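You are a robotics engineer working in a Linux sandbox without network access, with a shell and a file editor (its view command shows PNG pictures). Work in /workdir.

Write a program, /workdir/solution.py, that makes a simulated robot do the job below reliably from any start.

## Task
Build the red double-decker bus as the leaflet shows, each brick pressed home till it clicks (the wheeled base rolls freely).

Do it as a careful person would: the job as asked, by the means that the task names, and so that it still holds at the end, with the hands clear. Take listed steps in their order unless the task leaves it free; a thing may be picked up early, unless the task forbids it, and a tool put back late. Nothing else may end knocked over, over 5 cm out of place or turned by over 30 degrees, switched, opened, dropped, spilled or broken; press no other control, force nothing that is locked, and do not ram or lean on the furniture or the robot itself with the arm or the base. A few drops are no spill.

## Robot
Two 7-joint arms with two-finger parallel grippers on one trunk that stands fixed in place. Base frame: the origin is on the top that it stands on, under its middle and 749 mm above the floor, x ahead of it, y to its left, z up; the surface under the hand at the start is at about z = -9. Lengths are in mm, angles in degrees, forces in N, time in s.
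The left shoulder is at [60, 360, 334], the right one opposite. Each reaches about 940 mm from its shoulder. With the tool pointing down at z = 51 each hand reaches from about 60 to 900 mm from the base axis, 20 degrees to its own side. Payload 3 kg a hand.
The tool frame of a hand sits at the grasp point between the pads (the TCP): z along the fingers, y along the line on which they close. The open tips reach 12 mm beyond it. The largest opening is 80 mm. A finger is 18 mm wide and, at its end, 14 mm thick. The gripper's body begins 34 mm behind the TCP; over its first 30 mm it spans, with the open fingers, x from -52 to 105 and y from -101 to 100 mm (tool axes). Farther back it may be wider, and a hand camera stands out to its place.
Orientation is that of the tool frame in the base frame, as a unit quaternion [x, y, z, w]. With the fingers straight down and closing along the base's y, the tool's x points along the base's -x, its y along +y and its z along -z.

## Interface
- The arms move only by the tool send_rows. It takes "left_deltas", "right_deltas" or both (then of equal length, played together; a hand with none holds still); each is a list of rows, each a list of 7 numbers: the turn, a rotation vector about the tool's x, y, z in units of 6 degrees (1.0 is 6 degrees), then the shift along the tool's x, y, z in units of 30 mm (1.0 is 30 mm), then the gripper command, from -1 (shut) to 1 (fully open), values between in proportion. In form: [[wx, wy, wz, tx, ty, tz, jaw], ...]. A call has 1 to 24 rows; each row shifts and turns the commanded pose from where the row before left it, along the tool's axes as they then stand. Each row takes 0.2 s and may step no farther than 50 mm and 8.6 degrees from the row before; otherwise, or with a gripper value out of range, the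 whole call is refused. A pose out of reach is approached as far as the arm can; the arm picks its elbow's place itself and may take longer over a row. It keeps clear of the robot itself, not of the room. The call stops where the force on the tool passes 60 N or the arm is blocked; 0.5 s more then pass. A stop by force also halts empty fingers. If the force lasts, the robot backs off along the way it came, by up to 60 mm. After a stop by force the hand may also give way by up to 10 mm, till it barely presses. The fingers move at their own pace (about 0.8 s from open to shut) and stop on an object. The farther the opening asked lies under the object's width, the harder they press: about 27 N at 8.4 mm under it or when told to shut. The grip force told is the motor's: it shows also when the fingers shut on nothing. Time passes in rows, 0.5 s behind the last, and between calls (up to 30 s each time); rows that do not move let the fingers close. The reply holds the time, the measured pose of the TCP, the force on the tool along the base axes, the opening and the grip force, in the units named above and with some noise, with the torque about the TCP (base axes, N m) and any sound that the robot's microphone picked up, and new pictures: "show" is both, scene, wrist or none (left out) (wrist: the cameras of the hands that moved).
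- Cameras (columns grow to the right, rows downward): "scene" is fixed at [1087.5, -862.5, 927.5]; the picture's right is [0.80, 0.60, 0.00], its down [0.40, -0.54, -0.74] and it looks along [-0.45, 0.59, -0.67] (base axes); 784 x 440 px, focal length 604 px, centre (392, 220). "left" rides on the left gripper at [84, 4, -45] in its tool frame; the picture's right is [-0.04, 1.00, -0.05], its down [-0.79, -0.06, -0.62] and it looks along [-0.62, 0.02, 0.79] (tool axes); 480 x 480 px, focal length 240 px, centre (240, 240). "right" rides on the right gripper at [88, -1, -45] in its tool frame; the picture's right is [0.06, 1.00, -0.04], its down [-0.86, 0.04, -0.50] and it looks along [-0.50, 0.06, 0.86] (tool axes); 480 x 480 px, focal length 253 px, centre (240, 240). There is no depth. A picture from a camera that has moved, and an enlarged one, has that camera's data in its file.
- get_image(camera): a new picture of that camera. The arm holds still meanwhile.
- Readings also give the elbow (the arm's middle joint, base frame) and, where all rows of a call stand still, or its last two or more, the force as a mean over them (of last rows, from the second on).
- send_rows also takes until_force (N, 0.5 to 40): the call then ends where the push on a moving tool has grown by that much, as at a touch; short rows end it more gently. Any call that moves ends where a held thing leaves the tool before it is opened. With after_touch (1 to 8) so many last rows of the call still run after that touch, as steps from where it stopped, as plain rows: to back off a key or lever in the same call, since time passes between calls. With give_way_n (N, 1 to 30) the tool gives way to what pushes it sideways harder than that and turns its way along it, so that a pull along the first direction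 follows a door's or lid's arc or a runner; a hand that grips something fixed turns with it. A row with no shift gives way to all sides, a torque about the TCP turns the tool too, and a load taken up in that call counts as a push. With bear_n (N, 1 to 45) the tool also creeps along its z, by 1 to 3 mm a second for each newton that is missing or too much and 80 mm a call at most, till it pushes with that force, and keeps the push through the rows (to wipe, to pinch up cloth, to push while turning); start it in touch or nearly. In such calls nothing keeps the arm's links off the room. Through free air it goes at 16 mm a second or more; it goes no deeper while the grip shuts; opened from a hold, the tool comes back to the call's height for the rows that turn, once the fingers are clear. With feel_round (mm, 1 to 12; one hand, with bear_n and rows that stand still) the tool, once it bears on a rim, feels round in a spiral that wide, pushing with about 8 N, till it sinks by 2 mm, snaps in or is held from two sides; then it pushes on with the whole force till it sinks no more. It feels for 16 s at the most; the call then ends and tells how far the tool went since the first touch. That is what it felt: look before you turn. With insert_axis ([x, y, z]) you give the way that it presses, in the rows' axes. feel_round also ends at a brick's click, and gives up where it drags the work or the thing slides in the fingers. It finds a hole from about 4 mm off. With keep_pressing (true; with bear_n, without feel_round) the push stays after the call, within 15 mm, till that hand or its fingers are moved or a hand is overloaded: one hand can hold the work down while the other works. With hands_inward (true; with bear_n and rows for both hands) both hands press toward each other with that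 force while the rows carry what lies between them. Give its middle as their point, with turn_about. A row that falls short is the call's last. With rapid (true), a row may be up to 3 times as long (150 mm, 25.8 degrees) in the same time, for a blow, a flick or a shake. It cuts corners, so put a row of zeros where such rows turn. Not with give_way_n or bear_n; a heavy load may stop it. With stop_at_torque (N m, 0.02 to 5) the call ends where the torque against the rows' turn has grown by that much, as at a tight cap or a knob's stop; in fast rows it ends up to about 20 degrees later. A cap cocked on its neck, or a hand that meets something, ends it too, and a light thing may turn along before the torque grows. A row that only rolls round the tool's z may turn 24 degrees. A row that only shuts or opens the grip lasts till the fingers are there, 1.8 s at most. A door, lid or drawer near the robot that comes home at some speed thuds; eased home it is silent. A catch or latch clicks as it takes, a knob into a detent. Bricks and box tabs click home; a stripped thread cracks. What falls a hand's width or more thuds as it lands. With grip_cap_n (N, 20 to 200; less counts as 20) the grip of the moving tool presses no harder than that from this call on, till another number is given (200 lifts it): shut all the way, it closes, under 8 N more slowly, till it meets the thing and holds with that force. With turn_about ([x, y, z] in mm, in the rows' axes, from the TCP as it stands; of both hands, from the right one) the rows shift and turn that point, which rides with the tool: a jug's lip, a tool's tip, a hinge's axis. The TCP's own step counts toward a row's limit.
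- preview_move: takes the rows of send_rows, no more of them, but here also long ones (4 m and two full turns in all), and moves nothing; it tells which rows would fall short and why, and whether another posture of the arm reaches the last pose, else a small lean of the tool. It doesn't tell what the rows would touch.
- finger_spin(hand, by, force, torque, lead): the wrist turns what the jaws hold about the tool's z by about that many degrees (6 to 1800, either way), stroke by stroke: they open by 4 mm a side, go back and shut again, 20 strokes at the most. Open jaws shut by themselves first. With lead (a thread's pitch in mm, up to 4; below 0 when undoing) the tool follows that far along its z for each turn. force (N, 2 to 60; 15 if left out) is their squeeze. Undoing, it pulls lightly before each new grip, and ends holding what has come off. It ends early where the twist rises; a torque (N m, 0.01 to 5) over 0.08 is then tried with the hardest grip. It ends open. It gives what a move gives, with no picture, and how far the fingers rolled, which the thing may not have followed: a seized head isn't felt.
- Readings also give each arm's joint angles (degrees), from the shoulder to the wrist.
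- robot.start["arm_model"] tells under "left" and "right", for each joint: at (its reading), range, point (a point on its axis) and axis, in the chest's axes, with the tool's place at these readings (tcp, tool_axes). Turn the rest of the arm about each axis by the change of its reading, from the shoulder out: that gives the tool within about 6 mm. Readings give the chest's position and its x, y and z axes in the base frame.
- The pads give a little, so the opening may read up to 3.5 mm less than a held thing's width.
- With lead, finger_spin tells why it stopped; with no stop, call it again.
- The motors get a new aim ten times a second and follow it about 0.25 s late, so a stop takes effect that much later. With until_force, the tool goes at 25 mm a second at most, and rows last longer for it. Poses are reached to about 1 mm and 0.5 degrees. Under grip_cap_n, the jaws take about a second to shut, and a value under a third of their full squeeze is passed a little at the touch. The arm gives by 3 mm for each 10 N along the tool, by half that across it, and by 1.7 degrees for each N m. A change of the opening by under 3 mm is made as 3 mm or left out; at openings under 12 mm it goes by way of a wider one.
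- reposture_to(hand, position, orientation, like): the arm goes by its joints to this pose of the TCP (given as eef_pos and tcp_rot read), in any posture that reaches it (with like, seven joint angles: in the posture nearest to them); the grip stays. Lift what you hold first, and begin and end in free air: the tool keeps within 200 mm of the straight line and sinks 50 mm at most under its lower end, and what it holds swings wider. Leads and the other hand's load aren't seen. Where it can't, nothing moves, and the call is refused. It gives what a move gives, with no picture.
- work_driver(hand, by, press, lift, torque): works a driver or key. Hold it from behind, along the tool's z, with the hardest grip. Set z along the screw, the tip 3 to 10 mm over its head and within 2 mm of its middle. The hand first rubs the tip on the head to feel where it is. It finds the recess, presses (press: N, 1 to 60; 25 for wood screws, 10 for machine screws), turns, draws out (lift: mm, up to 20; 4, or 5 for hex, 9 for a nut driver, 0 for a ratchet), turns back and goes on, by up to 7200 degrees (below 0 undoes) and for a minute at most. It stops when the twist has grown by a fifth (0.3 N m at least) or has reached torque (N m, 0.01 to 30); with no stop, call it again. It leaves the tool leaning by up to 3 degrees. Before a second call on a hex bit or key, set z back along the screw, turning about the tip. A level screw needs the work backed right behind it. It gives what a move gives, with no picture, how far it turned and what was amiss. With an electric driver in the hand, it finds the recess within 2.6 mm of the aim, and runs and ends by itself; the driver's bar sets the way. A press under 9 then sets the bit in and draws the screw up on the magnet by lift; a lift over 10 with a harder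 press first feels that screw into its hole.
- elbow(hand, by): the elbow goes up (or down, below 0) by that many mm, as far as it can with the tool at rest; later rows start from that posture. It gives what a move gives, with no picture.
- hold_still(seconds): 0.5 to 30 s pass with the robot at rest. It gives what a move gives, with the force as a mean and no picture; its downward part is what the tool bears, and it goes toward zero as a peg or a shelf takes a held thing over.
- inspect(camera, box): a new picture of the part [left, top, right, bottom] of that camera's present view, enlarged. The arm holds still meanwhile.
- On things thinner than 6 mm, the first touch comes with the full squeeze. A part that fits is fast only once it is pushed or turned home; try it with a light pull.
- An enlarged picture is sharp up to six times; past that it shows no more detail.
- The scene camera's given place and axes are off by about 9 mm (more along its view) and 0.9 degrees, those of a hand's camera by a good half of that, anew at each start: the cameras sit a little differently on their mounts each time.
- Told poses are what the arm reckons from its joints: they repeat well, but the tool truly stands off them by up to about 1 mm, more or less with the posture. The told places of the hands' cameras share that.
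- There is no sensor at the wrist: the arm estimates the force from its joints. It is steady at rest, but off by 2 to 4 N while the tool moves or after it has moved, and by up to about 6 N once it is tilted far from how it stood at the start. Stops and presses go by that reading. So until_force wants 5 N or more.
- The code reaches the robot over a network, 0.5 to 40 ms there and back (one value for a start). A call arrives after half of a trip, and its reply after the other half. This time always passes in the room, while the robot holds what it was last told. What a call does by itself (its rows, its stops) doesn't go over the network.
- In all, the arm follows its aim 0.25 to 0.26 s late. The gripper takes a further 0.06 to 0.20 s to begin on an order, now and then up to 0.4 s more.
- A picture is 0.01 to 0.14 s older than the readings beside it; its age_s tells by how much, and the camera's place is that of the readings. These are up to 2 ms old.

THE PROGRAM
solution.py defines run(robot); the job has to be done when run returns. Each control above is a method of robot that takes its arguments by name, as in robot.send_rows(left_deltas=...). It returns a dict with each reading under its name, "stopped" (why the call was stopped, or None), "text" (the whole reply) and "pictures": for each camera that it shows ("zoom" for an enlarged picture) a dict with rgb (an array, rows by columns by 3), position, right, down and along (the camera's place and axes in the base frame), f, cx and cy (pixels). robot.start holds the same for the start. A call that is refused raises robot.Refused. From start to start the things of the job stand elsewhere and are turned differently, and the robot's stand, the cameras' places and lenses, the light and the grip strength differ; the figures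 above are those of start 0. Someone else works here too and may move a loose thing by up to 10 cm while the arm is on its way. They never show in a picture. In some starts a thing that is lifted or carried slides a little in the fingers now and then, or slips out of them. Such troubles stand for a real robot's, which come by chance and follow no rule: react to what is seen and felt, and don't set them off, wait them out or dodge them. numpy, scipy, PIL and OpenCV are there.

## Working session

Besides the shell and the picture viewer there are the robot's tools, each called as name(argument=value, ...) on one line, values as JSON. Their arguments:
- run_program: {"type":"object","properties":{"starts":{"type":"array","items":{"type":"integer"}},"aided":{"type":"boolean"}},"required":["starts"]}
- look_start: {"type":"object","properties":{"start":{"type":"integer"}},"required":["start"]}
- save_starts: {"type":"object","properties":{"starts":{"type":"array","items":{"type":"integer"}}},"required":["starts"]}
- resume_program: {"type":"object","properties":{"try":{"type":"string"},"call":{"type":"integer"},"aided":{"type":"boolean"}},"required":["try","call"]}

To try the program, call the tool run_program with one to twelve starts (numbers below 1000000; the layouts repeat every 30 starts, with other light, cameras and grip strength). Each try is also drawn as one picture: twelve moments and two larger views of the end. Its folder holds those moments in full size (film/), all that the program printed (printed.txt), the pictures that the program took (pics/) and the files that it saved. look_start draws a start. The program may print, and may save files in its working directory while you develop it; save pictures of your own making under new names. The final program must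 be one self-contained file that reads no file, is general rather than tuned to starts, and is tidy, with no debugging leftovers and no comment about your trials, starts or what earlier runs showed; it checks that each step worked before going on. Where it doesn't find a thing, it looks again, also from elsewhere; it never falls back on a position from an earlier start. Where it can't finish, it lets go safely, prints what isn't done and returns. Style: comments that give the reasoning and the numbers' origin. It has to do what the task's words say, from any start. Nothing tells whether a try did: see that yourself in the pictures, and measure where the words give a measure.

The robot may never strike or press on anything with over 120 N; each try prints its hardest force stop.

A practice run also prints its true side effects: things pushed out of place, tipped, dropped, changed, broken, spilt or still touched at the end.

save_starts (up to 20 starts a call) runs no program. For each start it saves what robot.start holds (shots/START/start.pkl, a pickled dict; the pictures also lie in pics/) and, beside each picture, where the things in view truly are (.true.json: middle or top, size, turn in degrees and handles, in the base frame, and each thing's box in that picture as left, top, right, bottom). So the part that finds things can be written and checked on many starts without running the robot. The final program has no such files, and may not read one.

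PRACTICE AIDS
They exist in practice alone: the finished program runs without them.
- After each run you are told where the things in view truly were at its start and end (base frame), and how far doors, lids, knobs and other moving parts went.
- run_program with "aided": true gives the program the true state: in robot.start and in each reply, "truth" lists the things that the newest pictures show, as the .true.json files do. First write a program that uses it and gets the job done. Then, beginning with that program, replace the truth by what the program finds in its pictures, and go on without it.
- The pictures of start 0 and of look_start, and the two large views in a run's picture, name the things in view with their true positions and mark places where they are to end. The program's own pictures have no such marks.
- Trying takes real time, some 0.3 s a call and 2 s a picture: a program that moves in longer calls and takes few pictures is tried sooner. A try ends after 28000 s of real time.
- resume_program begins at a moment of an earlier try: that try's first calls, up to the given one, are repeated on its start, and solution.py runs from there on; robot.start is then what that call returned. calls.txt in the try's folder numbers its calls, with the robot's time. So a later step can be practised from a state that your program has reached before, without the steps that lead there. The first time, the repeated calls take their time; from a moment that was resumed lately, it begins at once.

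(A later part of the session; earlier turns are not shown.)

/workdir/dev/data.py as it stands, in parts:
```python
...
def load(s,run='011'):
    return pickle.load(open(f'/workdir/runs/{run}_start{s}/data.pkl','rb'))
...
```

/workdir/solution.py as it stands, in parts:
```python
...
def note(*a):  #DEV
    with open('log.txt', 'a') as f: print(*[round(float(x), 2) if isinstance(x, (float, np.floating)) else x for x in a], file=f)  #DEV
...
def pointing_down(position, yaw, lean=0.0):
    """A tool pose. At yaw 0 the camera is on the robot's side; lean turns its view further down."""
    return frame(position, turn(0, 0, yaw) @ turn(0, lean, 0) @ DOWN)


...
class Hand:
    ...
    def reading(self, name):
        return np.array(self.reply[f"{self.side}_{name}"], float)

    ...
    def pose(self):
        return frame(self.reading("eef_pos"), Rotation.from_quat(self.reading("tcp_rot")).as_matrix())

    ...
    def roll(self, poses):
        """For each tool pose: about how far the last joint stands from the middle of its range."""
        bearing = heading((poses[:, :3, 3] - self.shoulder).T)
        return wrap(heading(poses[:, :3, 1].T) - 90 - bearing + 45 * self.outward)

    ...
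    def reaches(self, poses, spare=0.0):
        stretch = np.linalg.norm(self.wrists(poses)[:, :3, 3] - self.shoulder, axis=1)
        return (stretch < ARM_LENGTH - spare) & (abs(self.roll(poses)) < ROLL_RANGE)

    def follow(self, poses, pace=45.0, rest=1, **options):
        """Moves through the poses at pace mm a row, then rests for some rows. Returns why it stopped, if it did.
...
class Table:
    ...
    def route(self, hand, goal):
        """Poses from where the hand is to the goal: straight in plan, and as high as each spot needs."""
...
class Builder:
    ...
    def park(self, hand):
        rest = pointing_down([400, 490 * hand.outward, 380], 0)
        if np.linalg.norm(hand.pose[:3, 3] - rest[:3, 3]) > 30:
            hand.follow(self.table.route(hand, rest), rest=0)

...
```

```bash
cd /workdir && cat dev/src/f_job.py; cat dev/src/g_run.py
```

```text
# ---------------------------------------------------------------- the job
TOUCH = 7.0            # N; the force reading wanders by up to 4 N while the arm moves
HARDEST_PRESS = 48.0   # N; a push fit takes up to 42 N, and the arm stops itself at 60 N
STANDOFF = LOOSE_HEIGHT + 12


class Builder:
    def __init__(self, robot):
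        self.hands = [Hand(robot, side) for side in ("left", "right")]
        # The task gives the table at about z = -9, which puts the mat's top at about 0.
        mat, _ = find_mat([view_of(picture) for picture in robot.start["pictures"].values()], 0.0)
        self.table = Table(self.hands, mat)
        self.shots = []
        self.site, self.settled = None, False

    # ------------------------------------------------------------ moving
    def park(self, hand):
        rest = pointing_down([400, 490 * hand.outward, 380], 0)
        if np.linalg.norm(hand.pose[:3, 3] - rest[:3, 3]) > 30:
            hand.follow(self.table.route(hand, rest), rest=0)

    def travel(self, hand, goal):
        """Takes the hand to the goal through free air; the other one makes way first."""
        for other in self.hands:
            if other is not hand:
                self.park(other)
        why = hand.follow(self.table.route(hand, goal))
        miss = twist_between(hand.pose, goal)
        if why or np.linalg.norm(miss[:3]) > 10 or np.linalg.norm(miss[3:]) > 4:
            note('   miss', miss, goal[:3, 3], hand.reading('joint angles'))  #DEV
            raise Setback(f"the {hand.side} hand didn't get where it was sent ({why or 'out of reach'})")

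    def lower(self, hand, *poses):
        """Moves slowly through the poses unless something is touched. Returns by how much it stays too high."""
        if hand.follow(poses, pace=5, rest=0, until_force=TOUCH):
            hand.follow([])
        return hand.pose[2, 3] - poses[-1][2, 3]

    # ------------------------------------------------------------ looking
    def photograph(self, stray):
        """Pictures from high above each half of the mat; stray moves the viewpoints by up to so many mm."""
        self.shots = []
        for side in (1, -1):
            spot = place(self.table.mat.pose, [20, 150 * side, 445] + RANDOM.uniform(-stray, stray, 3) * [0.5, 1, 0])
            poses = np.array([pointing_down(spot - [back, 0, 0], heading(self.table.mat.pose[:, 0]), 20)
                              for back in range(0, 300, 20)])
            hand = min(self.hands, key=lambda each: np.linalg.norm(spot - each.shoulder))
            self.travel(hand, poses[hand.reaches(poses, 20).argmax()])
            self.shots.append((hand, *hand.panorama(self.table.mat.grown([45 + stray, 45 + stray, 0]))))

    def interpret(self):
        """Finds the mat, the leaflet, the bus and the loose parts in the last photographs."""
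        table = self.table
        wide, sharp = ([shot[0].corrected(shot[column]) for shot in self.shots] for column in (1, 2))
        table.mat, _ = find_mat(wide, table.level)
        m1 = _  #DEV
        table.board, _ = find_board(wide, table.mat)
        note('mat', table.mat.pose[:3, 3], heading(table.mat.pose[:, 0]), table.mat.high, m1, 'board', table.board.pose[:3, 3], heading(table.board.pose[:, 0]), _)  #DEV
        begun = table.bus is not None and len(table.bus.shape) > 1
        if begun:
            self.find_bus(sharp)
        for view in sharp:
            view.blockers += [table.board] + (table.bus.boxes() if begun else [])
        things = recognise(sharp, wide, table.mat, FORMS if begun else (BASE, *FORMS))
        for t in things: note('   ', t.kind, t.foot.round(1), round(heading(t.pose[:, 0])), 'tilt', round(tilt_of(t.pose)), t.info)  #DEV
        table.parts = [thing.at(table.settled(thing.pose)) for thing in things if thing.kind != BASE]
        if not begun:
            table.bus = next((thing for thing in things if thing.kind == BASE), None)

    def find_bus(self, views):
        """Looks for the bus ever further from where it was last seen."""
        bus = self.table.bus
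        for spread in (2, 10, 25, 40, 50, 50, 50, 50):
            found = best_of(locate(view, bus.at(levelled(bus.pose, self.table.level)),
                                   [spread, spread, 0, 0, 0, spread / 3], [99, 99, 1.5, 3, 3, 30], 3000) for view in views)
            if found.good:
                bus.pose = found.pose
                return
        raise Setback("the bus isn't to be seen")

    def examine(self, hand, thing, yaw):
        """Brings the thing's pose up to date from a close view along yaw or against it. Returns the view."""
        crown = (thing.pose @ crown_of(thing.shape))[:3, 3]
        poses = np.array([pointing_down(crown + height * UP, yaw + aside)
                          for height in (80, 130) for aside in (0, 180, -90, 90)])
        order = np.argsort(np.arange(len(poses)) // 2 * 360 + abs(hand.roll(poses) - hand.roll(hand.pose[None])))
        free = self.table.admits(hand, poses[order], FULL_OPENING, self.table.boxes())
        self.travel(hand, poses[order][free.argmax()])
        view = hand.look(thing.hull().grown(14))
        found = locate(view, thing, [3, 3, 2, 4, 4, 2], [20, 20, 4, 15, 15, 20], 800)
        note('   examine', hand.side, thing.kind, 'mark', found.mark, 'change', twist_between(thing.pose, found.pose), 'z', found.pose[2, 3] - self.table.level, 'tilt', tilt_of(found.pose))  #DEV
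        if not found.good:
            raise Setback(f"the {thing.kind} isn't where it was")
        thing.pose = found.pose
        return view

    def calibrate(self, hand):
        """Finds how the camera truly sits on the hand, from four views of one part that have to agree."""
        table, options = self.table, []
        for rank, part in enumerate(table.parts):
            bearing = heading(part.foot - hand.shoulder)
            poses = np.array([pointing_down(part.foot + height * UP, bearing - hand.outward * yaw, lean)
                              for yaw, height, lean in ((40, 200, 0), (-50, 130, 0), (40, 110, 25), (130, 130, 0))])
            if inset(table.mat, part.foot) > 35 and table.admits(hand, poses, FULL_OPENING, [], 20).all():
                distance = np.linalg.norm((part.foot - hand.shoulder)[:2])
                cost = abs(distance - 560) / 30 + rank + 6 * (part.kind not in (RED4, BLUE4)) + RANDOM.uniform(0, 3)
                options.append((cost, part, poses))
        if not options:
            raise Setback(f"no part lies where the {hand.side} camera can be checked on it")
        _, part, poses = min(options, key=lambda option: option[0])
        crown, sightings = crown_of(part.shape), []

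        def misfit(twists):
            mount, truth = twisted(hand.told_mount, twists[:6]), twisted(part.pose @ crown, twists[6:])
            return np.concatenate([twists[:6] / [5, 5, 5, 0.5, 0.5, 0.5]]   # the told mount's stated error
                                  + [weight @ twist_between(truth, tool @ mount @ seen) for tool, seen, weight in sightings])

        for number, pose in enumerate(poses):
            self.travel(hand, pose)
            spread = 8 if number < 2 else 3
            view = hand.look(part.hull().grown(3 * spread))
            found = locate(view, part, [spread, spread, spread / 2, 2, 2, 2], [30, 30, 15, 5, 5, 10])
            if found.mark < 0.68:
                raise Setback(f"the {part.kind} isn't clearly to be seen where it was")
            # The arm's own errors, 0.3 mm and 0.08 degrees, add to those of the fit.
            weight = np.linalg.inv(np.linalg.cholesky(found.covariance + np.diag([0.3] * 3 + [0.08] * 3) ** 2))
            sightings.append((view.camera @ inverse(hand.mount), inverse(view.camera) @ found.pose @ crown, weight))
            result = least_squares(misfit, np.zeros(12))
            hand.mount = twisted(hand.told_mount, result.x[:6])
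            part.pose = twisted(part.pose @ crown, result.x[6:]) @ inverse(crown)
            note('   cal', hand.side, part.kind, found.mark, result.x[:6], abs(result.fun).max(), part.foot)  #DEV
        if abs(result.fun[6:]).max() > 4.5:
            hand.mount = hand.told_mount
            raise Setback(f"the {hand.side} camera's views of the {part.kind} disagree")
        hand.calibrated = True
        table.mat.pose[2, 3] = part.foot[2]

    def missing(self):
        built = len(self.table.bus.shape) if self.table.bus else 0
        return Counter(block.kind for block in BUS[built:]) - Counter(part.kind for part in self.table.parts)

    def survey(self):
        """Finds everything afresh, looking from other places while something is missing."""
        for stray in (0, 60, 100):
            self.photograph(stray)
            self.interpret()
            for hand in self.hands:
                if not hand.calibrated:
                    self.calibrate(hand)
                    if all(each.calibrated for each in self.hands):
                        self.interpret()
            self.dump()  #DEV
            if not self.missing():
                return
        raise Setback("not to be seen: " + ", ".join(map(str, self.missing().elements())))

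    def dump(self):  #DEV
        self.dumps = getattr(self, 'dumps', 0) + 1  #DEV
        raw = lambda t: ([(tuple(b.kind), b.x, b.z) for b in t.shape], t.pose)  #DEV
        pickle.dump(dict(mat=tuple(self.table.mat), board=tuple(self.table.board), bus=self.table.bus and raw(self.table.bus), parts=[raw(t) for t in self.table.parts], mounts=[h.mount for h in self.hands], views=[[(cv2.imencode('.png', v.rgb)[1], v.camera, v.f, v.centre, [tuple(b) for b in v.blockers]) for v in map(s[0].corrected, s[1:])] for s in self.shots]), open(f'survey{self.dumps}.pkl', 'wb'))  #DEV

    # ------------------------------------------------------------ handling
    def pick(self, thing, plain):
        """Takes the thing up and returns the hand that holds it."""
        table = self.table
        hand, grip = table.takes(thing, plain, self.hands)[0]
        self.examine(hand, thing, heading(-grip.pose[:, 0]))
        if thing is not table.bus:
            thing.pose = table.settled(thing.pose)
        takes = table.takes(thing, plain, [hand])
        if not takes:
            return None
        grip = takes[0][1]
        hand.opening = grip.opening
        # A last look from just above: someone may have moved the thing in the meantime.
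        hover = max(thing.hull().corners()[:, 2].max(), table.level + LOOSE_HEIGHT) + TIP + 10
        self.travel(hand, raised(grip.pose, hover - grip.pose[2, 3]))
        found = match(hand.look(thing.hull().grown(5)), thing, [1, 1, 0.5, 1, 1, 1], [5, 5, 1, 2, 2, 5], 200)
        change = twist_between(thing.pose, found.pose)
        note('   hover', hand.side, 'yaw', grip.yaw, 'open', grip.opening, 'cost', grip.cost, 'mark', found.mark, change)  #DEV
        if not found.good or abs(change[:3]).max() > 2.5 or abs(change[5]) > 3:
            raise Setback(f"the {thing.kind} isn't where it was")
        goal = frame([*(found.pose - thing.pose)[:2, 3], 0]) @ grip.pose
        thing.pose = found.pose
        # A plate is so thin that the ground beside it has to be felt.
        probe = 4.0 * (thing.kind.height == PLATE)
        short = self.lower(hand, *(raised(goal, height) for height in np.arange(2, -probe - 1, -2))) - probe
        if short > 2:
            raise Setback(f"the fingers met something beside the {thing.kind}")
        if probe:
            hand.follow([raised(goal, max(short + SOLE_GAP, -1))])
        hand.set_opening(0)
        note('   shut short', short, 'z', hand.pose[2, 3] - table.level, 'err', hand.pose[:3, 3] - goal[:3, 3], hand.reading('opening'), hand.reading('grasp_force'), hand.reading('wrist_force'))  #DEV
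        if not -4 < hand.reading("opening") - grip.span < 3:
            raise Setback(f"the fingers didn't close on the {thing.kind}")
        square = frame(axes=turn(0, 0, grip.yaw * (thing.kind.studs == 2)))
        hand.load = thing.at(inverse(hand.pose) @ thing.pose @ square)
        hand.load.pose[1, 3] = 0
        if thing in table.parts:
            table.parts.remove(thing)
        return hand

    def check_load(self, hand):
        """Measures how the held thing sits in the fingers."""
        load = hand.load
        view = hand.look(load.at(hand.pose @ load.pose).hull().grown(4))
        tool = view.camera @ inverse(hand.mount)
        held = load.at(tool @ load.pose)
        # The flat pads leave it free only to slide along them and to swing about the line between them.
        closing = abs(load.pose[1, :3])
        freedom = np.r_[1 - closing, closing]
        found = match(view, held, 0.4 + freedom, 0.4 + 5 * freedom, 200)
        if found.mark < 0.7:
            found = best_of([found, locate(view, held, 0.6 + 5 * freedom, 0.6 + 15 * freedom)])
        note('   load mark', found.mark, twist_between(held.pose, found.pose), 'sd', np.sqrt(np.diag(found.covariance)))  #DEV
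        if not found.good:
            raise Setback(f"the {load.kind} isn't to be seen in the fingers")
        load.pose = inverse(tool) @ found.pose

    def let_go(self, hand):
        hand.set_opening(hand.reading("opening") + 2 * FINGER_PLAY)
        hand.load = None

    def put_down(self, hand, pose):
        """Sets the held thing on the mat at the pose and returns it."""
        goal = pose @ inverse(hand.load.pose)
        self.travel(hand, raised(goal, LOOSE_HEIGHT + 10))
        short = self.lower(hand, raised(goal, 1), raised(goal, -0.5))
        thing = hand.load.at(levelled(hand.pose @ hand.load.pose, self.table.level))
        note('   put', thing.kind, thing.foot, heading(thing.pose[:, 0]), 'short', short, hand.reading('wrist_force'))  #DEV
        self.let_go(hand)
        if short > 3:
            raise Setback(f"the {thing.kind} met something as it was put down")
        return thing

    def move_part(self, part, obstacles, least=0.0):
        note('MOVE', part.kind, part.foot, self.hands[0].reply['time'])  #DEV
        hand = self.pick(part, plain=False)
        if hand:
            self.travel(hand, raised(hand.pose, LOOSE_HEIGHT + 12))
            self.check_load(hand)
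            spot = self.table.spot_for(hand, hand.reading("opening") + 2 * FINGER_PLAY, obstacles, least)
            self.table.parts.append(self.put_down(hand, spot))

    def move_bus(self, site):
        table = self.table
        note('MOVE BUS', table.bus.foot, site[:3, 3], heading(site[:, 0]))  #DEV
        hand = self.pick(table.bus, plain=False)
        if hand:
            table.carried = table.bus
            self.travel(hand, raised(hand.pose, LOOSE_HEIGHT + 12))
            self.check_load(hand)
            sites = np.array([site, site @ frame(axes=turn(0, 0, 180))])
            tools = sites @ inverse(hand.load.pose)
            cost = abs(hand.roll(tools) - hand.roll(hand.pose[None])) + 360 * ~hand.reaches(tools)
            table.bus.pose = self.put_down(hand, sites[cost.argmin()]).pose
            table.carried = None
            self.examine(hand, table.bus, heading(table.bus.pose[:, 1]))

    def arrange(self):
        """Moves one thing so that the bus stands well and leaves room to take each part. False if nothing needs it."""
        table, bus = self.table, self.table.bus
        if self.site is None and (tilt_of(bus.pose) > 3 or not table.suit_building(bus.pose[None], 0)[0] or not self.settled):
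            self.site, self.settled = table.best_site(self.stuck()), True
            note('SITE', self.site[:3, 3], heading(self.site[:, 0]), 'from', bus.foot, heading(bus.pose[:, 0]))  #DEV
            if np.allclose(self.site, bus.pose):
                self.site = None
        spare = 4.0 * (len(bus.shape) == 1)
        finished = [box.grown([2 * spare, 0, 0]) for box in Thing(BUS, bus.pose if self.site is None else self.site).boxes()]
        awkward = [part for part in table.parts
                   if not table.takes(part, True, self.hands, table.boxes(part, bus) + [box.grown(spare) for box in finished])
                   or clearance(frame()[None], part.boxes(), finished)[0] < spare + 3]
        for part in awkward:
            if table.takes(part, False, self.hands):
                self.move_part(part, table.boxes(part) + finished)
                return True
        if self.site is not None and table.takes(bus, False, self.hands) \
                and clearance(frame()[None], finished, table.boxes(bus))[0] > 0:
            self.move_bus(self.site)
            self.site = None
            return True
        if not awkward and self.site is None:
            return False
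        # What has to move is hemmed in: clear away its nearest neighbour, or else the bus.
        hemmed = (awkward + [bus])[0]
        gaps = {part: clearance(frame()[None], part.boxes(), hemmed.boxes())[0] for part in table.parts if part is not hemmed}
        for part in sorted(gaps, key=gaps.get):
            if gaps[part] < 24 and table.takes(part, False, self.hands):
                self.move_part(part, table.boxes(part) + finished + [hemmed.hull().grown(15)])
                return True
        if self.site is None and self.stuck():
            self.settled = False
            return True
        raise Setback(f"there is no room to take the {hemmed.kind}")

    def stuck(self):
        """The parts that can't be taken in any way until the bus is moved."""
        table = self.table
        return [part for part in table.parts if inset(table.bus.hull(), part.foot) > -110
                and not table.takes(part, False, self.hands)
                and table.takes(part, False, self.hands, table.boxes(part, table.bus))]

    # ------------------------------------------------------------ building
    def press(self, hand, home):
        """Pushes down from just above contact until the part clicks, with the tool at about the height home.

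        Returns whether it clicked, and leaves the hand at rest where it got to.

        The arm gives by about 0.4 mm for each newton, and as it gives, the tool also swerves
        away from the shoulder by a third of that. Each step allows for this and mends what
        is left, yielding 0.15 mm for each newton of sideways force so as not to fight the studs."""
        start, unloaded = hand.pose[:3, 3], hand.reading("wrist_force")
        inward = unit((hand.shoulder - start) * [1, 1, 0])
        lead, clicked, force = np.zeros(3), False, np.zeros(3)
        while not clicked and force[2] < HARDEST_PRESS and hand.pose[2, 3] > home - 3:
            before = hand.pose
            step = 0.8 * (start - before[:3, 3] + 0.15 * force) * [1, 1, 0] + 2.4 * (0.3 * inward * (force[2] > 3) - UP)
            why = hand.follow([frame(step) @ before], rest=0)
            lead += step - (hand.pose - before)[:3, 3]
            force = hand.reading("wrist_force") - unloaded
            clicked = "click" in str(hand.reply.get("heard")) and hand.pose[2, 3] < home + 2
            note('     press', (hand.pose[:3, 3] - start), 'F', force, 'lead', lead, hand.reading('wrist_torque'))  #DEV
            if why:
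                return clicked
        hand.follow([frame(-lead) @ hand.pose], pace=5)
        return clicked or "click" in str(hand.reply.get("heard"))

    def seating(self, hand, block):
        """The tool pose that puts the held part in the block's place."""
        seats = [self.table.bus.pose @ frame([block.x, 0, block.z], turn(0, 0, yaw)) for yaw in (0, 180)]
        tools = np.array(seats) @ inverse(hand.load.pose)
        # With the camera over the bus's middle, more of the bus is in view.
        outside = np.linalg.norm((tools @ hand.mount)[:, :2, 3] - self.table.bus.foot[:2], axis=1)
        return tools[(outside + abs(hand.roll(tools)) / 5 + 999 * ~hand.reaches(tools)).argmin()]

    def sight_bus(self, hand):
        """Measures the bus from where the part hangs over it. False if it has moved since it was last seen."""
        bus = self.table.bus
        pose, low, high = bus.boxes()[0]
        view = hand.look(Box(pose, np.r_[low[:2], high[2] - 2 * LOOSE_HEIGHT], high).grown(3))
        view.blockers += [hand.load.at(view.camera @ inverse(hand.mount) @ hand.load.pose).hull().grown(0.5)]
        found = match(view, bus.at(levelled(bus.pose, bus.foot[2])), [1, 1, 0.5, 0, 0, 0.5], [9, 9, 1, 0.2, 0.2, 0.5], 200)
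        change = twist_between(bus.pose @ crown_of(bus.shape), found.pose @ crown_of(bus.shape))
        note('   bus mark', found.mark, change, 'sd', np.sqrt(np.diag(found.covariance)))  #DEV
        if found.good:
            bus.pose = found.pose
        return found.good and abs(change[:3]).max() < 3

    def fit(self, hand, block):
        """Sets the held part on its studs and presses it. Returns whether it clicked; the fingers are still shut."""
        bus = self.table.bus
        for attempt in range(7):
            self.travel(hand, raised(self.seating(hand, block), STANDOFF))
            self.check_load(hand)
            if not self.sight_bus(hand):
                self.examine(hand, bus, heading(bus.pose[:, 1]))
                continue
            goal = self.seating(hand, block)
            if np.linalg.norm(twist_between(hand.pose, raised(goal, STANDOFF))) > 8:
                continue
            # The studs take a part that is up to 1 mm off. After repeated misses, feel round for them.
            goal[:2, 3] += RANDOM.uniform(-1, 1, 2) * (attempt > 1)
            # Parts lie only 0.4 mm apart, so it comes down beside its neighbour and closes up just above the studs.
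            aside = frame(2.5 * bus.pose[:3, 0] * (bus.shape[-1].z == block.z))
            if self.lower(hand, aside @ raised(goal, STANDOFF - 5), aside @ raised(goal, STUD_HEIGHT + 6.5)) > 1.5:
                continue
            for _ in range(4):
                hand.follow([raised(goal, STUD_HEIGHT + 4.5), raised(goal, STUD_HEIGHT + 1.5)])
                note('     stage', twist_between(goal, hand.pose))  #DEV
                if np.linalg.norm((hand.pose - goal)[:2, 3]) < 0.6:
                    break
            clicked = self.press(hand, goal[2, 3])
            note('   pressed', attempt, 'click', clicked, twist_between(goal, hand.pose), hand.reading('wrist_force'))  #DEV
            if clicked or hand.pose[2, 3] < goal[2, 3] + 2:
                return clicked
        raise Setback(f"the {block.kind} won't go onto its studs")

    def add(self, block):
        """Builds one part into the bus."""
        table, bus = self.table, self.table.bus
        part = min((part for part in table.parts if part.kind == block.kind),
                   key=lambda part: -inset(bus.hull(), part.foot))
        note('ADD', len(bus.shape), part.kind, part.foot, max(h.reply['time'] for h in self.hands), 'cpu', time.process_time())  #DEV
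        hand = self.pick(part, plain=True)
        if hand is None:
            return
        clicked = self.fit(hand, block)
        self.let_go(hand)
        bus.shape += (block,)
        for attempt in range(3):
            off = self.off_seat(hand)
            note('   CHECK', clicked, off)  #DEV
            if off is None or np.linalg.norm(off[:2]) > 2.5:
                break
            if off[2] < 2 and (clicked or attempt == 2):
                return
            clicked = self.press_with_fingertips(hand, off[2])
        bus.shape = bus.shape[:-1]
        if off is None:
            raise Setback(f"the {block.kind} didn't stay on the bus")
        table.parts.append(part.at(twisted(bus.pose @ frame([block.x, 0, block.z]), off)))

    def off_seat(self, hand):
        """By what twist the newest part is off its place, as seen from the side; None if it isn't there."""
        bus = self.table.bus
        *older, block = bus.shape
        view, seat = self.examine(hand, bus, heading(bus.pose[:, 1])), frame([block.x, 0, block.z])
        part = Thing((Block(block.kind),), bus.pose @ seat)
        found = match(view, part, [1, 1, 2, 2, 2, 1], [9] * 6, 300)
        view.blockers.append(part.at(found.pose).hull())
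        rest = match(view, Thing(tuple(older), bus.pose), [1, 1, 1, 0, 0, 0.5], [9, 9, 3, 1, 1, 3], 200)
        note('   marks', found.mark, rest.mark)  #DEV
        if found.good:
            return twist_between((rest.pose if rest.good else bus.pose) @ seat, found.pose)
        return None

    def press_with_fingertips(self, hand, proud):
        """Presses on the newest part from above, for when it slides in the grip before it clicks."""
        bus, block = self.table.bus, self.table.bus.shape[-1]
        homes = np.array([levelled(bus.pose, bus.foot[2]) @ pointing_down([block.x, 0, block.top + STUD_HEIGHT + TIP], yaw)
                          for yaw in (0, 180)])
        home = homes[abs(hand.roll(homes)).argmin()]
        hand.set_opening(0)
        self.travel(hand, raised(home, 15))
        self.lower(hand, raised(home, max(proud, 0) + 2.5))
        return self.press(hand, home[2, 3])

    def empty_hands(self):
        """Puts down whatever is still held, and opens the fingers."""
        table = self.table
        for hand in self.hands:
            if hand.load and hand.reading("opening") > PLATE:
                self.put_down(hand, table.spot_for(hand, hand.reading("opening") + 2 * FINGER_PLAY, table.boxes(), 0))
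            elif hand.opening == 0:
                self.let_go(hand)
        table.carried = None


def run(robot):
    builder = Builder(robot)
    for attempt in range(5):
        try:
            builder.empty_hands()
            builder.survey()
            for _ in range(60):
                if len(builder.table.bus.shape) == len(BUS):
                    break
                if not builder.arrange():
                    builder.add(BUS[len(builder.table.bus.shape)])
            print('ok', attempt, len(builder.table.bus.shape))
            break
        except Setback as setback:
            print(len(builder.table.bus.shape) if builder.table.bus else 0, str(setback)[:150]); note('SETBACK', setback)
            if 'not to be seen' in str(setback): break
    for hand in builder.hands: builder.park(hand)
```

```bash
cd /workdir && ls runs/016_start11 && head -30 runs/016_start11/calls.txt | cut -c1-400 && cat dev/lg.sh dev/fake.py dev/plan.py
```

```text
calls.txt
film
film.png
log.txt
pics
printed.txt
solution.py
survey1.pkl
survey2.pkl
survey3.pkl
1 5.4 s send_rows
2 7.2 s send_rows
3 7.2 s get_image
4 7.3 s inspect
5 7.3 s inspect
6 7.4 s inspect
7 7.4 s inspect
8 7.5 s inspect
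9 7.5 s inspect
10 7.6 s inspect
11 7.6 s inspect
12 10.9 s send_rows
13 14.9 s send_rows
14 14.9 s get_image
15 15.0 s inspect
16 15.0 s inspect
17 15.1 s inspect
18 15.1 s inspect
19 15.2 s inspect
20 15.2 s inspect
21 36.2 s send_rows
22 40.1 s send_rows
23 40.2 s inspect
24 44.1 s send_rows
25 44.1 s inspect
26 48.0 s send_rows
27 48.1 s inspect
28 52.0 s send_rows
29 52.0 s inspect
30 57.5 s send_rows
#!/bin/bash
grep -vE '^    (red|blue|black|white|yellow) |^   cal ' "$1/log.txt" | cut -c1-${2:-210}
from dv import *
class Fake:
    def __init__(s,n):
        s.start=pickle.load(open(f'/workdir/shots/{n%30}/start.pkl','rb'));s.r=dict(s.start);s.r['stopped']=None;s.rows=0
    def send_rows(s,**k):
        s.r=dict(s.r)
        for h in('left','right'):
            T=frame(s.r[h+'_eef_pos'],Rotation.from_quat(s.r[h+'_tcp_rot']).as_matrix())
            for r in k.get(h+'_deltas',[]):
                r=np.array(r);assert np.linalg.norm(r[:3])*6<=8.6 and np.linalg.norm(r[3:6])*30<=50;s.rows+=1
                T=T@frame(r[3:6]*30,turn(*r[:3]*6))
            s.r[h+'_eef_pos']=T[:3,3];s.r[h+'_tcp_rot']=Rotation.from_matrix(T[:3,:3]).as_quat()
        return s.r
    def get_image(s,camera):
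        p=dict(s.start['pictures'][camera]);P=lambda r:frame(r[camera+'_eef_pos'],Rotation.from_quat(r[camera+'_tcp_rot']).as_matrix())
        C=P(s.r)@inverse(P(s.start))@mkview(p).camera
        p.update(right=C[:3,0],down=C[:3,1],along=C[:3,2],position=C[:3,3]);return {'pictures':{camera:p,'zoom':p}}
    def inspect(s,camera,box): print(box,end=' ');return s.get_image(camera)
if __name__=='__main__':
    r=Fake(29);b=Builder(r);b.photograph(0);print(r.rows,[h.pose[:3,3] for h in b.hands]);b.interpret()
    h=b.hands[1]
    for rr in(760,780,790,800): print(h.reaches(np.array([pointing_down([60+rr,-360,15],0)])),h.wrists(np.array([pointing_down([60+rr,-360,15],0)]))[0,:3,3])
    print(h.roll(np.array([pointing_down([500,-360,15],y) for y in(-119,45,209)])))
    b.table.parts=[Thing((Block(RED4),),frame([550,-200,0]))]
    try: b.calibrate(h)
    except Setback as e: print(e,h.pose)
from fake import *
import sys
def rebuild(path):
    n=int(path.split('start')[1].split('/')[0]);d=pickle.load(open(path,'rb'))
    b=Builder.__new__(Builder);r=Fake(n);b.hands=[Hand(r,s) for s in('left','right')]
    b.table=t=Table(b.hands,Box(*d['mat']));t.board=Box(*d['board']);b.site,b.settled=None,False
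    mk=lambda x:Thing(tuple(Block(Kind(*k),a,z) for k,a,z in x[0]),x[1])
    t.bus=d['bus'] and mk(d['bus']);t.parts=[mk(x) for x in d['parts']]
    t.parts=[p for p in t.parts if not t.bus or clearance(frame()[None],p.boxes(),t.bus.boxes()[:1])[0]>-4]
    for h,m in zip(b.hands,d['mounts']): h.mount=m
    b.views=[[View(cv2.imdecode(v[0],1),*v[1:4],[Box(*x) for x in v[4]]) for v in s] for s in d['views']]
    return b
COL=dict(red=(220,0,0),blue=(90,160,255),black=(0,0,0),white=(255,255,255),yellow=(255,200,0))
def draw(t,marks=()):
    im=np.full((560,900,3),170,np.uint8);o=np.array([260,t.mat.pose[1,3]-450])
    def poly(b,c): cv2.fillConvexPoly(im,cv2.convexHull((b.corners()[:,:2]-o)[:,::-1].astype(np.int32)),c)
    poly(t.mat,(150,120,90));poly(t.board,(220,220,220))
    for p in t.parts+[t.bus]:
        for b in p.boxes(): poly(b,COL[p.kind.colour])
    for a,b in marks: cv2.arrowedLine(im,tuple((a[:2]-o)[::-1].astype(int)),tuple((b[:2]-o)[::-1].astype(int)),(0,255,0),2)
    return im
def sim(path):
    b=rebuild(path);t=b.table;im0=draw(t);marks=[];out=[]
    def pick(thing,plain):
        hand,grip=t.takes(thing,plain,b.hands)[0];hand.opening=grip.opening
        b.travel(hand,grip.pose);hand.reply[hand.side+'_opening']=hand.robot.r[hand.side+'_opening']=grip.span
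        hand.load=thing.at(inverse(hand.pose)@thing.pose@frame(axes=turn(0,0,grip.yaw*(thing.kind.studs==2))))
        if thing in t.parts: t.parts.remove(thing)
        out.append(f'{thing.kind}(t{tilt_of(thing.pose):.0f} y{grip.yaw} c{grip.cost:.1f})');marks.append([thing.foot.copy()]);return hand
    b.pick=pick;b.check_load=lambda h:None;b.examine=lambda *a:None
    pd=b.put_down
    def put(h,p): x=pd(h,p);marks[-1].append(x.foot);return x
    b.put_down=put;t0=time.time()
    try:
        for k in range(20):
            t1=time.time()
            if not b.arrange(): break
    except Setback as e: out.append('SETBACK '+str(e))
    print(path.split('/')[-2],len(out),round(time.time()-t0,1),round(time.time()-t1,1),out)
    return im0,draw(t,[m for m in marks if len(m)==2])
if __name__=='__main__':
    ims=[]
    for p in sys.argv[1:]: ims+=sim(p)
    sheet(ims,2 if len(ims)<8 else 4,.7 if len(ims)<8 else .5)
```

```bash
cd /workdir && python - <<'E'
import pickle, numpy as np
np.set_printoptions(precision=3, suppress=True, linewidth=200)
s=pickle.load(open('shots/0/start.pkl','rb'))
print(s.keys())
for side in ('left','right'):
    m=s['arm_model'][side]
    for k,v in m.items(): print(side,k,np.array(v).tolist())
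E
dev/lg.sh runs/016_start11 200 | grep -n -i -E 'block|SETBACK|miss' | head
```

```text
dict_keys(['stopped', 'text', 'time', 'left_eef_pos', 'left_tcp_rot', 'left_wrist_force', 'left_wrist_torque', 'left_opening', 'left_grasp_force', 'left_joint angles', 'left_elbow', 'right_eef_pos', 'right_tcp_rot', 'right_wrist_force', 'right_wrist_torque', 'right_opening', 'right_grasp_force', 'right_joint angles', 'right_elbow', 'chest position', 'chest axes', 'pictures', 'arm_model'])
left at [-25.47, -4.56, 55.31, 124.25, 4.39, 58.46, 27.64]
left range [[-164.0, 164.0], [-99.0, 99.0], [-164.0, 164.0], [6.0, 174.0], [-164.0, 164.0], [-33.0, 179.0], [-209.0, 119.0]]
left point [[60.0, 360.0, 0.0], [60.0, 360.0, 0.0], [37.3, 349.2, 315.0], [108.7, 308.1, 318.8], [434.4, 131.8, 187.8], [434.4, 131.8, 187.8], [512.4, 91.3, 80.7]]
left axis [[0.0, 0.0, -1.0], [-0.43, 0.9028, 0.0], [0.0718, 0.0342, -0.9968], [0.4952, 0.8663, 0.0654], [-0.7561, 0.3926, 0.5236], [0.4609, 0.8874, 0.0001], [0.0004, -0.0004, 1.0]]
left slides [False, False, False, False, False, False, False]
left tcp [512.4, 91.4, -19.3]
left tool_axes [[-1.0, -0.0033, 0.0004], [-0.0033, 1.0, 0.0004], [-0.0004, 0.0004, -1.0]]
right at [-0.63, -21.68, 0.38, 142.99, 0.11, 58.67, -0.36]
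right range [[-164.0, 164.0], [-99.0, 99.0], [-164.0, 164.0], [6.0, 174.0], [-164.0, 164.0], [-33.0, 179.0], [-209.0, 119.0]]
right point [[60.0, -360.0, 0.0], [60.0, -360.0, 0.0], [-56.7, -358.7, 293.7], [19.9, -359.0, 324.2], [390.9, -361.1, 195.1], [390.9, -361.1, 195.1], [478.9, -361.7, 88.1]]
right axis [[0.0, 0.0, 1.0], [0.011, 0.9999, 0.0], [-0.3694, 0.0041, 0.9293], [0.0048, 1.0, -0.0025], [0.8544, -0.0054, -0.5196], [0.0058, 1.0, -0.0008], [0.0005, -0.0008, -1.0]]
right slides [False, False, False, False, False, False, False]
right tcp [479.0, -361.8, -11.9]
right tool_axes [[-1.0, -0.0006, -0.0005], [-0.0006, 1.0, -0.0008], [0.0005, -0.0008, -1.0]]
14:SETBACK the blue 2x4 brick isn't where it was
279:      stopped 630.7 stopped in row 21 (right hand): the arm was blocked (forearm on something outside); the commanded pose is now the measured one [ 409.3 -343.7  351.1] [-2.2  3.2 -1.6] 40.0
296:      stopped 663.0 stopped in row 6 (right hand): the arm was blocked; the commanded pose is now the measured one [ 469.4 -418.1  312. ] [-0.7 -1.9 -1.8] 40.0
297:   miss [-108.06  159.74  207.86   -0.27   -0.18   15.55] [ 599.53 -277.36  103.06] [-102.5   75.7  115.3  138.6  -61.5   95.4   49.3]
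298:SETBACK the right hand didn't get where it was sent (stopped in row 6 (right hand): the arm was blocked; the commanded pose is now the measured one)
```

```bash
cd /workdir && mkdir -p dev/exp && cat > dev/exp/posture.py <<'E'

def run(robot):
    b = Builder(robot)
    rng = np.random.default_rng(1)
    def show(tag, h):
        note(tag, h.side, h.pose[:3,3].round(), 'roll', h.roll(h.pose[None]).round(), 'q', h.reading('joint angles').round(), 'elbow', h.reading('elbow').round(), 't', h.reply['time'])
    for h in b.hands:
        show('start', h)
    for h in b.hands:
        b.park(h); show('park', h)
    for h in b.hands[::-1]:
        for k in range(40):
            while True:
                p = pointing_down([rng.uniform(330, 720), rng.uniform(-400, 250), rng.uniform(130, 260)], rng.uniform(-180, 180))
                if h.reaches(p[None])[0] and p[0,3] > 480: break
            why = h.follow(b.table.route(h, p)); show('move %s' % why, h)
            if k % 4 == 3:
                b.park(h); show('park', h)
            if k % 16 == 15:
                try:
                    h.reply = robot.elbow(hand=h.side, by=200); note(h.reply['text'][:600]); show('ELBOW', h)
                except robot.Refused as e: note('refused', e)
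        b.park(h)
        try:
            h.reply = robot.reposture_to(hand=h.side, position=h.pose[:3,3].tolist(), orientation=Rotation.from_matrix(h.pose[:3,:3]).as_quat().tolist(), like=[-20,-35,0,145,0,70,-20])
            note(h.reply['text'][:600]); show('REPOSTURE', h)
        except robot.Refused as e: note('refused', e)
E
cat dev/src/[a-f]*.py dev/exp/posture.py > solution.py
```

```text
(no output)
```

run_program(starts=[11])

```text
start 11: the program ran to its end; ended at 485 s after 136 calls; force stops 0; side effects: none; picture: runs/017_start11/film.png
truly, at the start (base frame, mm): black wheeled base middle [412.0, 208.0, 23.0], turned 82.0 degrees; red two-by-four brick middle [627.0, 18.0, 16.0], turned -34.0 degrees; red two-by-four brick middle [676.0, -86.0, 16.0], turned 155.0 degrees; yellow two-by-two brick middle [488.0, -298.0, 16.0], turned 55.0 degrees; black two-by-two brick middle [581.0, -210.0, 16.0], turned -26.0 degrees; light blue two-by-four brick middle [492.0, 78.0, 16.0], turned 93.0 degrees; light blue two-by-four brick middle [600.0, -278.0, 16.0], turned 156.0 degrees; white two-by-four building plate middle [682.0, -254.0, 10.0], turned -133.0 degrees; white two-by-three building plate middle [649.0, -161.0, 10.0], turned -98.0 degrees; red two-by-four brick middle [622.0, 107.0, 16.0], turned -166.0 degrees; red two-by-four brick middle [489.0, 302.0, 16.0], turned -81.0 degrees; black two-by-two brick middle [524.0, 14.0, 16.0], turned -127.0 degrees; light blue two-by-four brick middle [400.0, -86.0, 16.0], turned 80.0 degrees; red two-by-two brick middle [684.0, 175.0, 16.0], turned 145.0 degrees; light blue two-by-four brick middle [574.0, -78.0, 16.0], turned 170.0 degrees; red two-by-five building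 plate middle [640.0, 400.0, 7.0], turned 163.0 degrees
truly, at the end (base frame, mm): black wheeled base middle [412.0, 208.0, 23.0], turned 82.0 degrees; red two-by-four brick middle [627.0, 18.0, 16.0], turned -34.0 degrees; red two-by-four brick middle [676.0, -86.0, 16.0], turned 155.0 degrees; yellow two-by-two brick middle [488.0, -298.0, 16.0], turned 55.0 degrees; black two-by-two brick middle [581.0, -210.0, 16.0], turned -26.0 degrees; light blue two-by-four brick middle [492.0, 78.0, 16.0], turned 93.0 degrees; light blue two-by-four brick middle [600.0, -278.0, 16.0], turned 156.0 degrees; white two-by-three building plate middle [406.0, -196.0, 10.0], turned -55.0 degrees; white two-by-four building plate middle [682.0, -254.0, 10.0], turned -133.0 degrees; white two-by-three building plate middle [649.0, -161.0, 10.0], turned -98.0 degrees; red two-by-four brick middle [622.0, 107.0, 16.0], turned -166.0 degrees; red two-by-four brick middle [489.0, 302.0, 16.0], turned -81.0 degrees; black two-by-two brick middle [524.0, 14.0, 16.0], turned -127.0 degrees; light blue two-by-four brick middle [400.0, -86.0, 16.0], turned 80.0 degrees; red two-by-two brick middle [684.0, 175.0, 16.0], turned 145.0 degrees; light blue two-by-four brick middle [574.0, -78.0, 16.0], turned 170.0 degrees
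```

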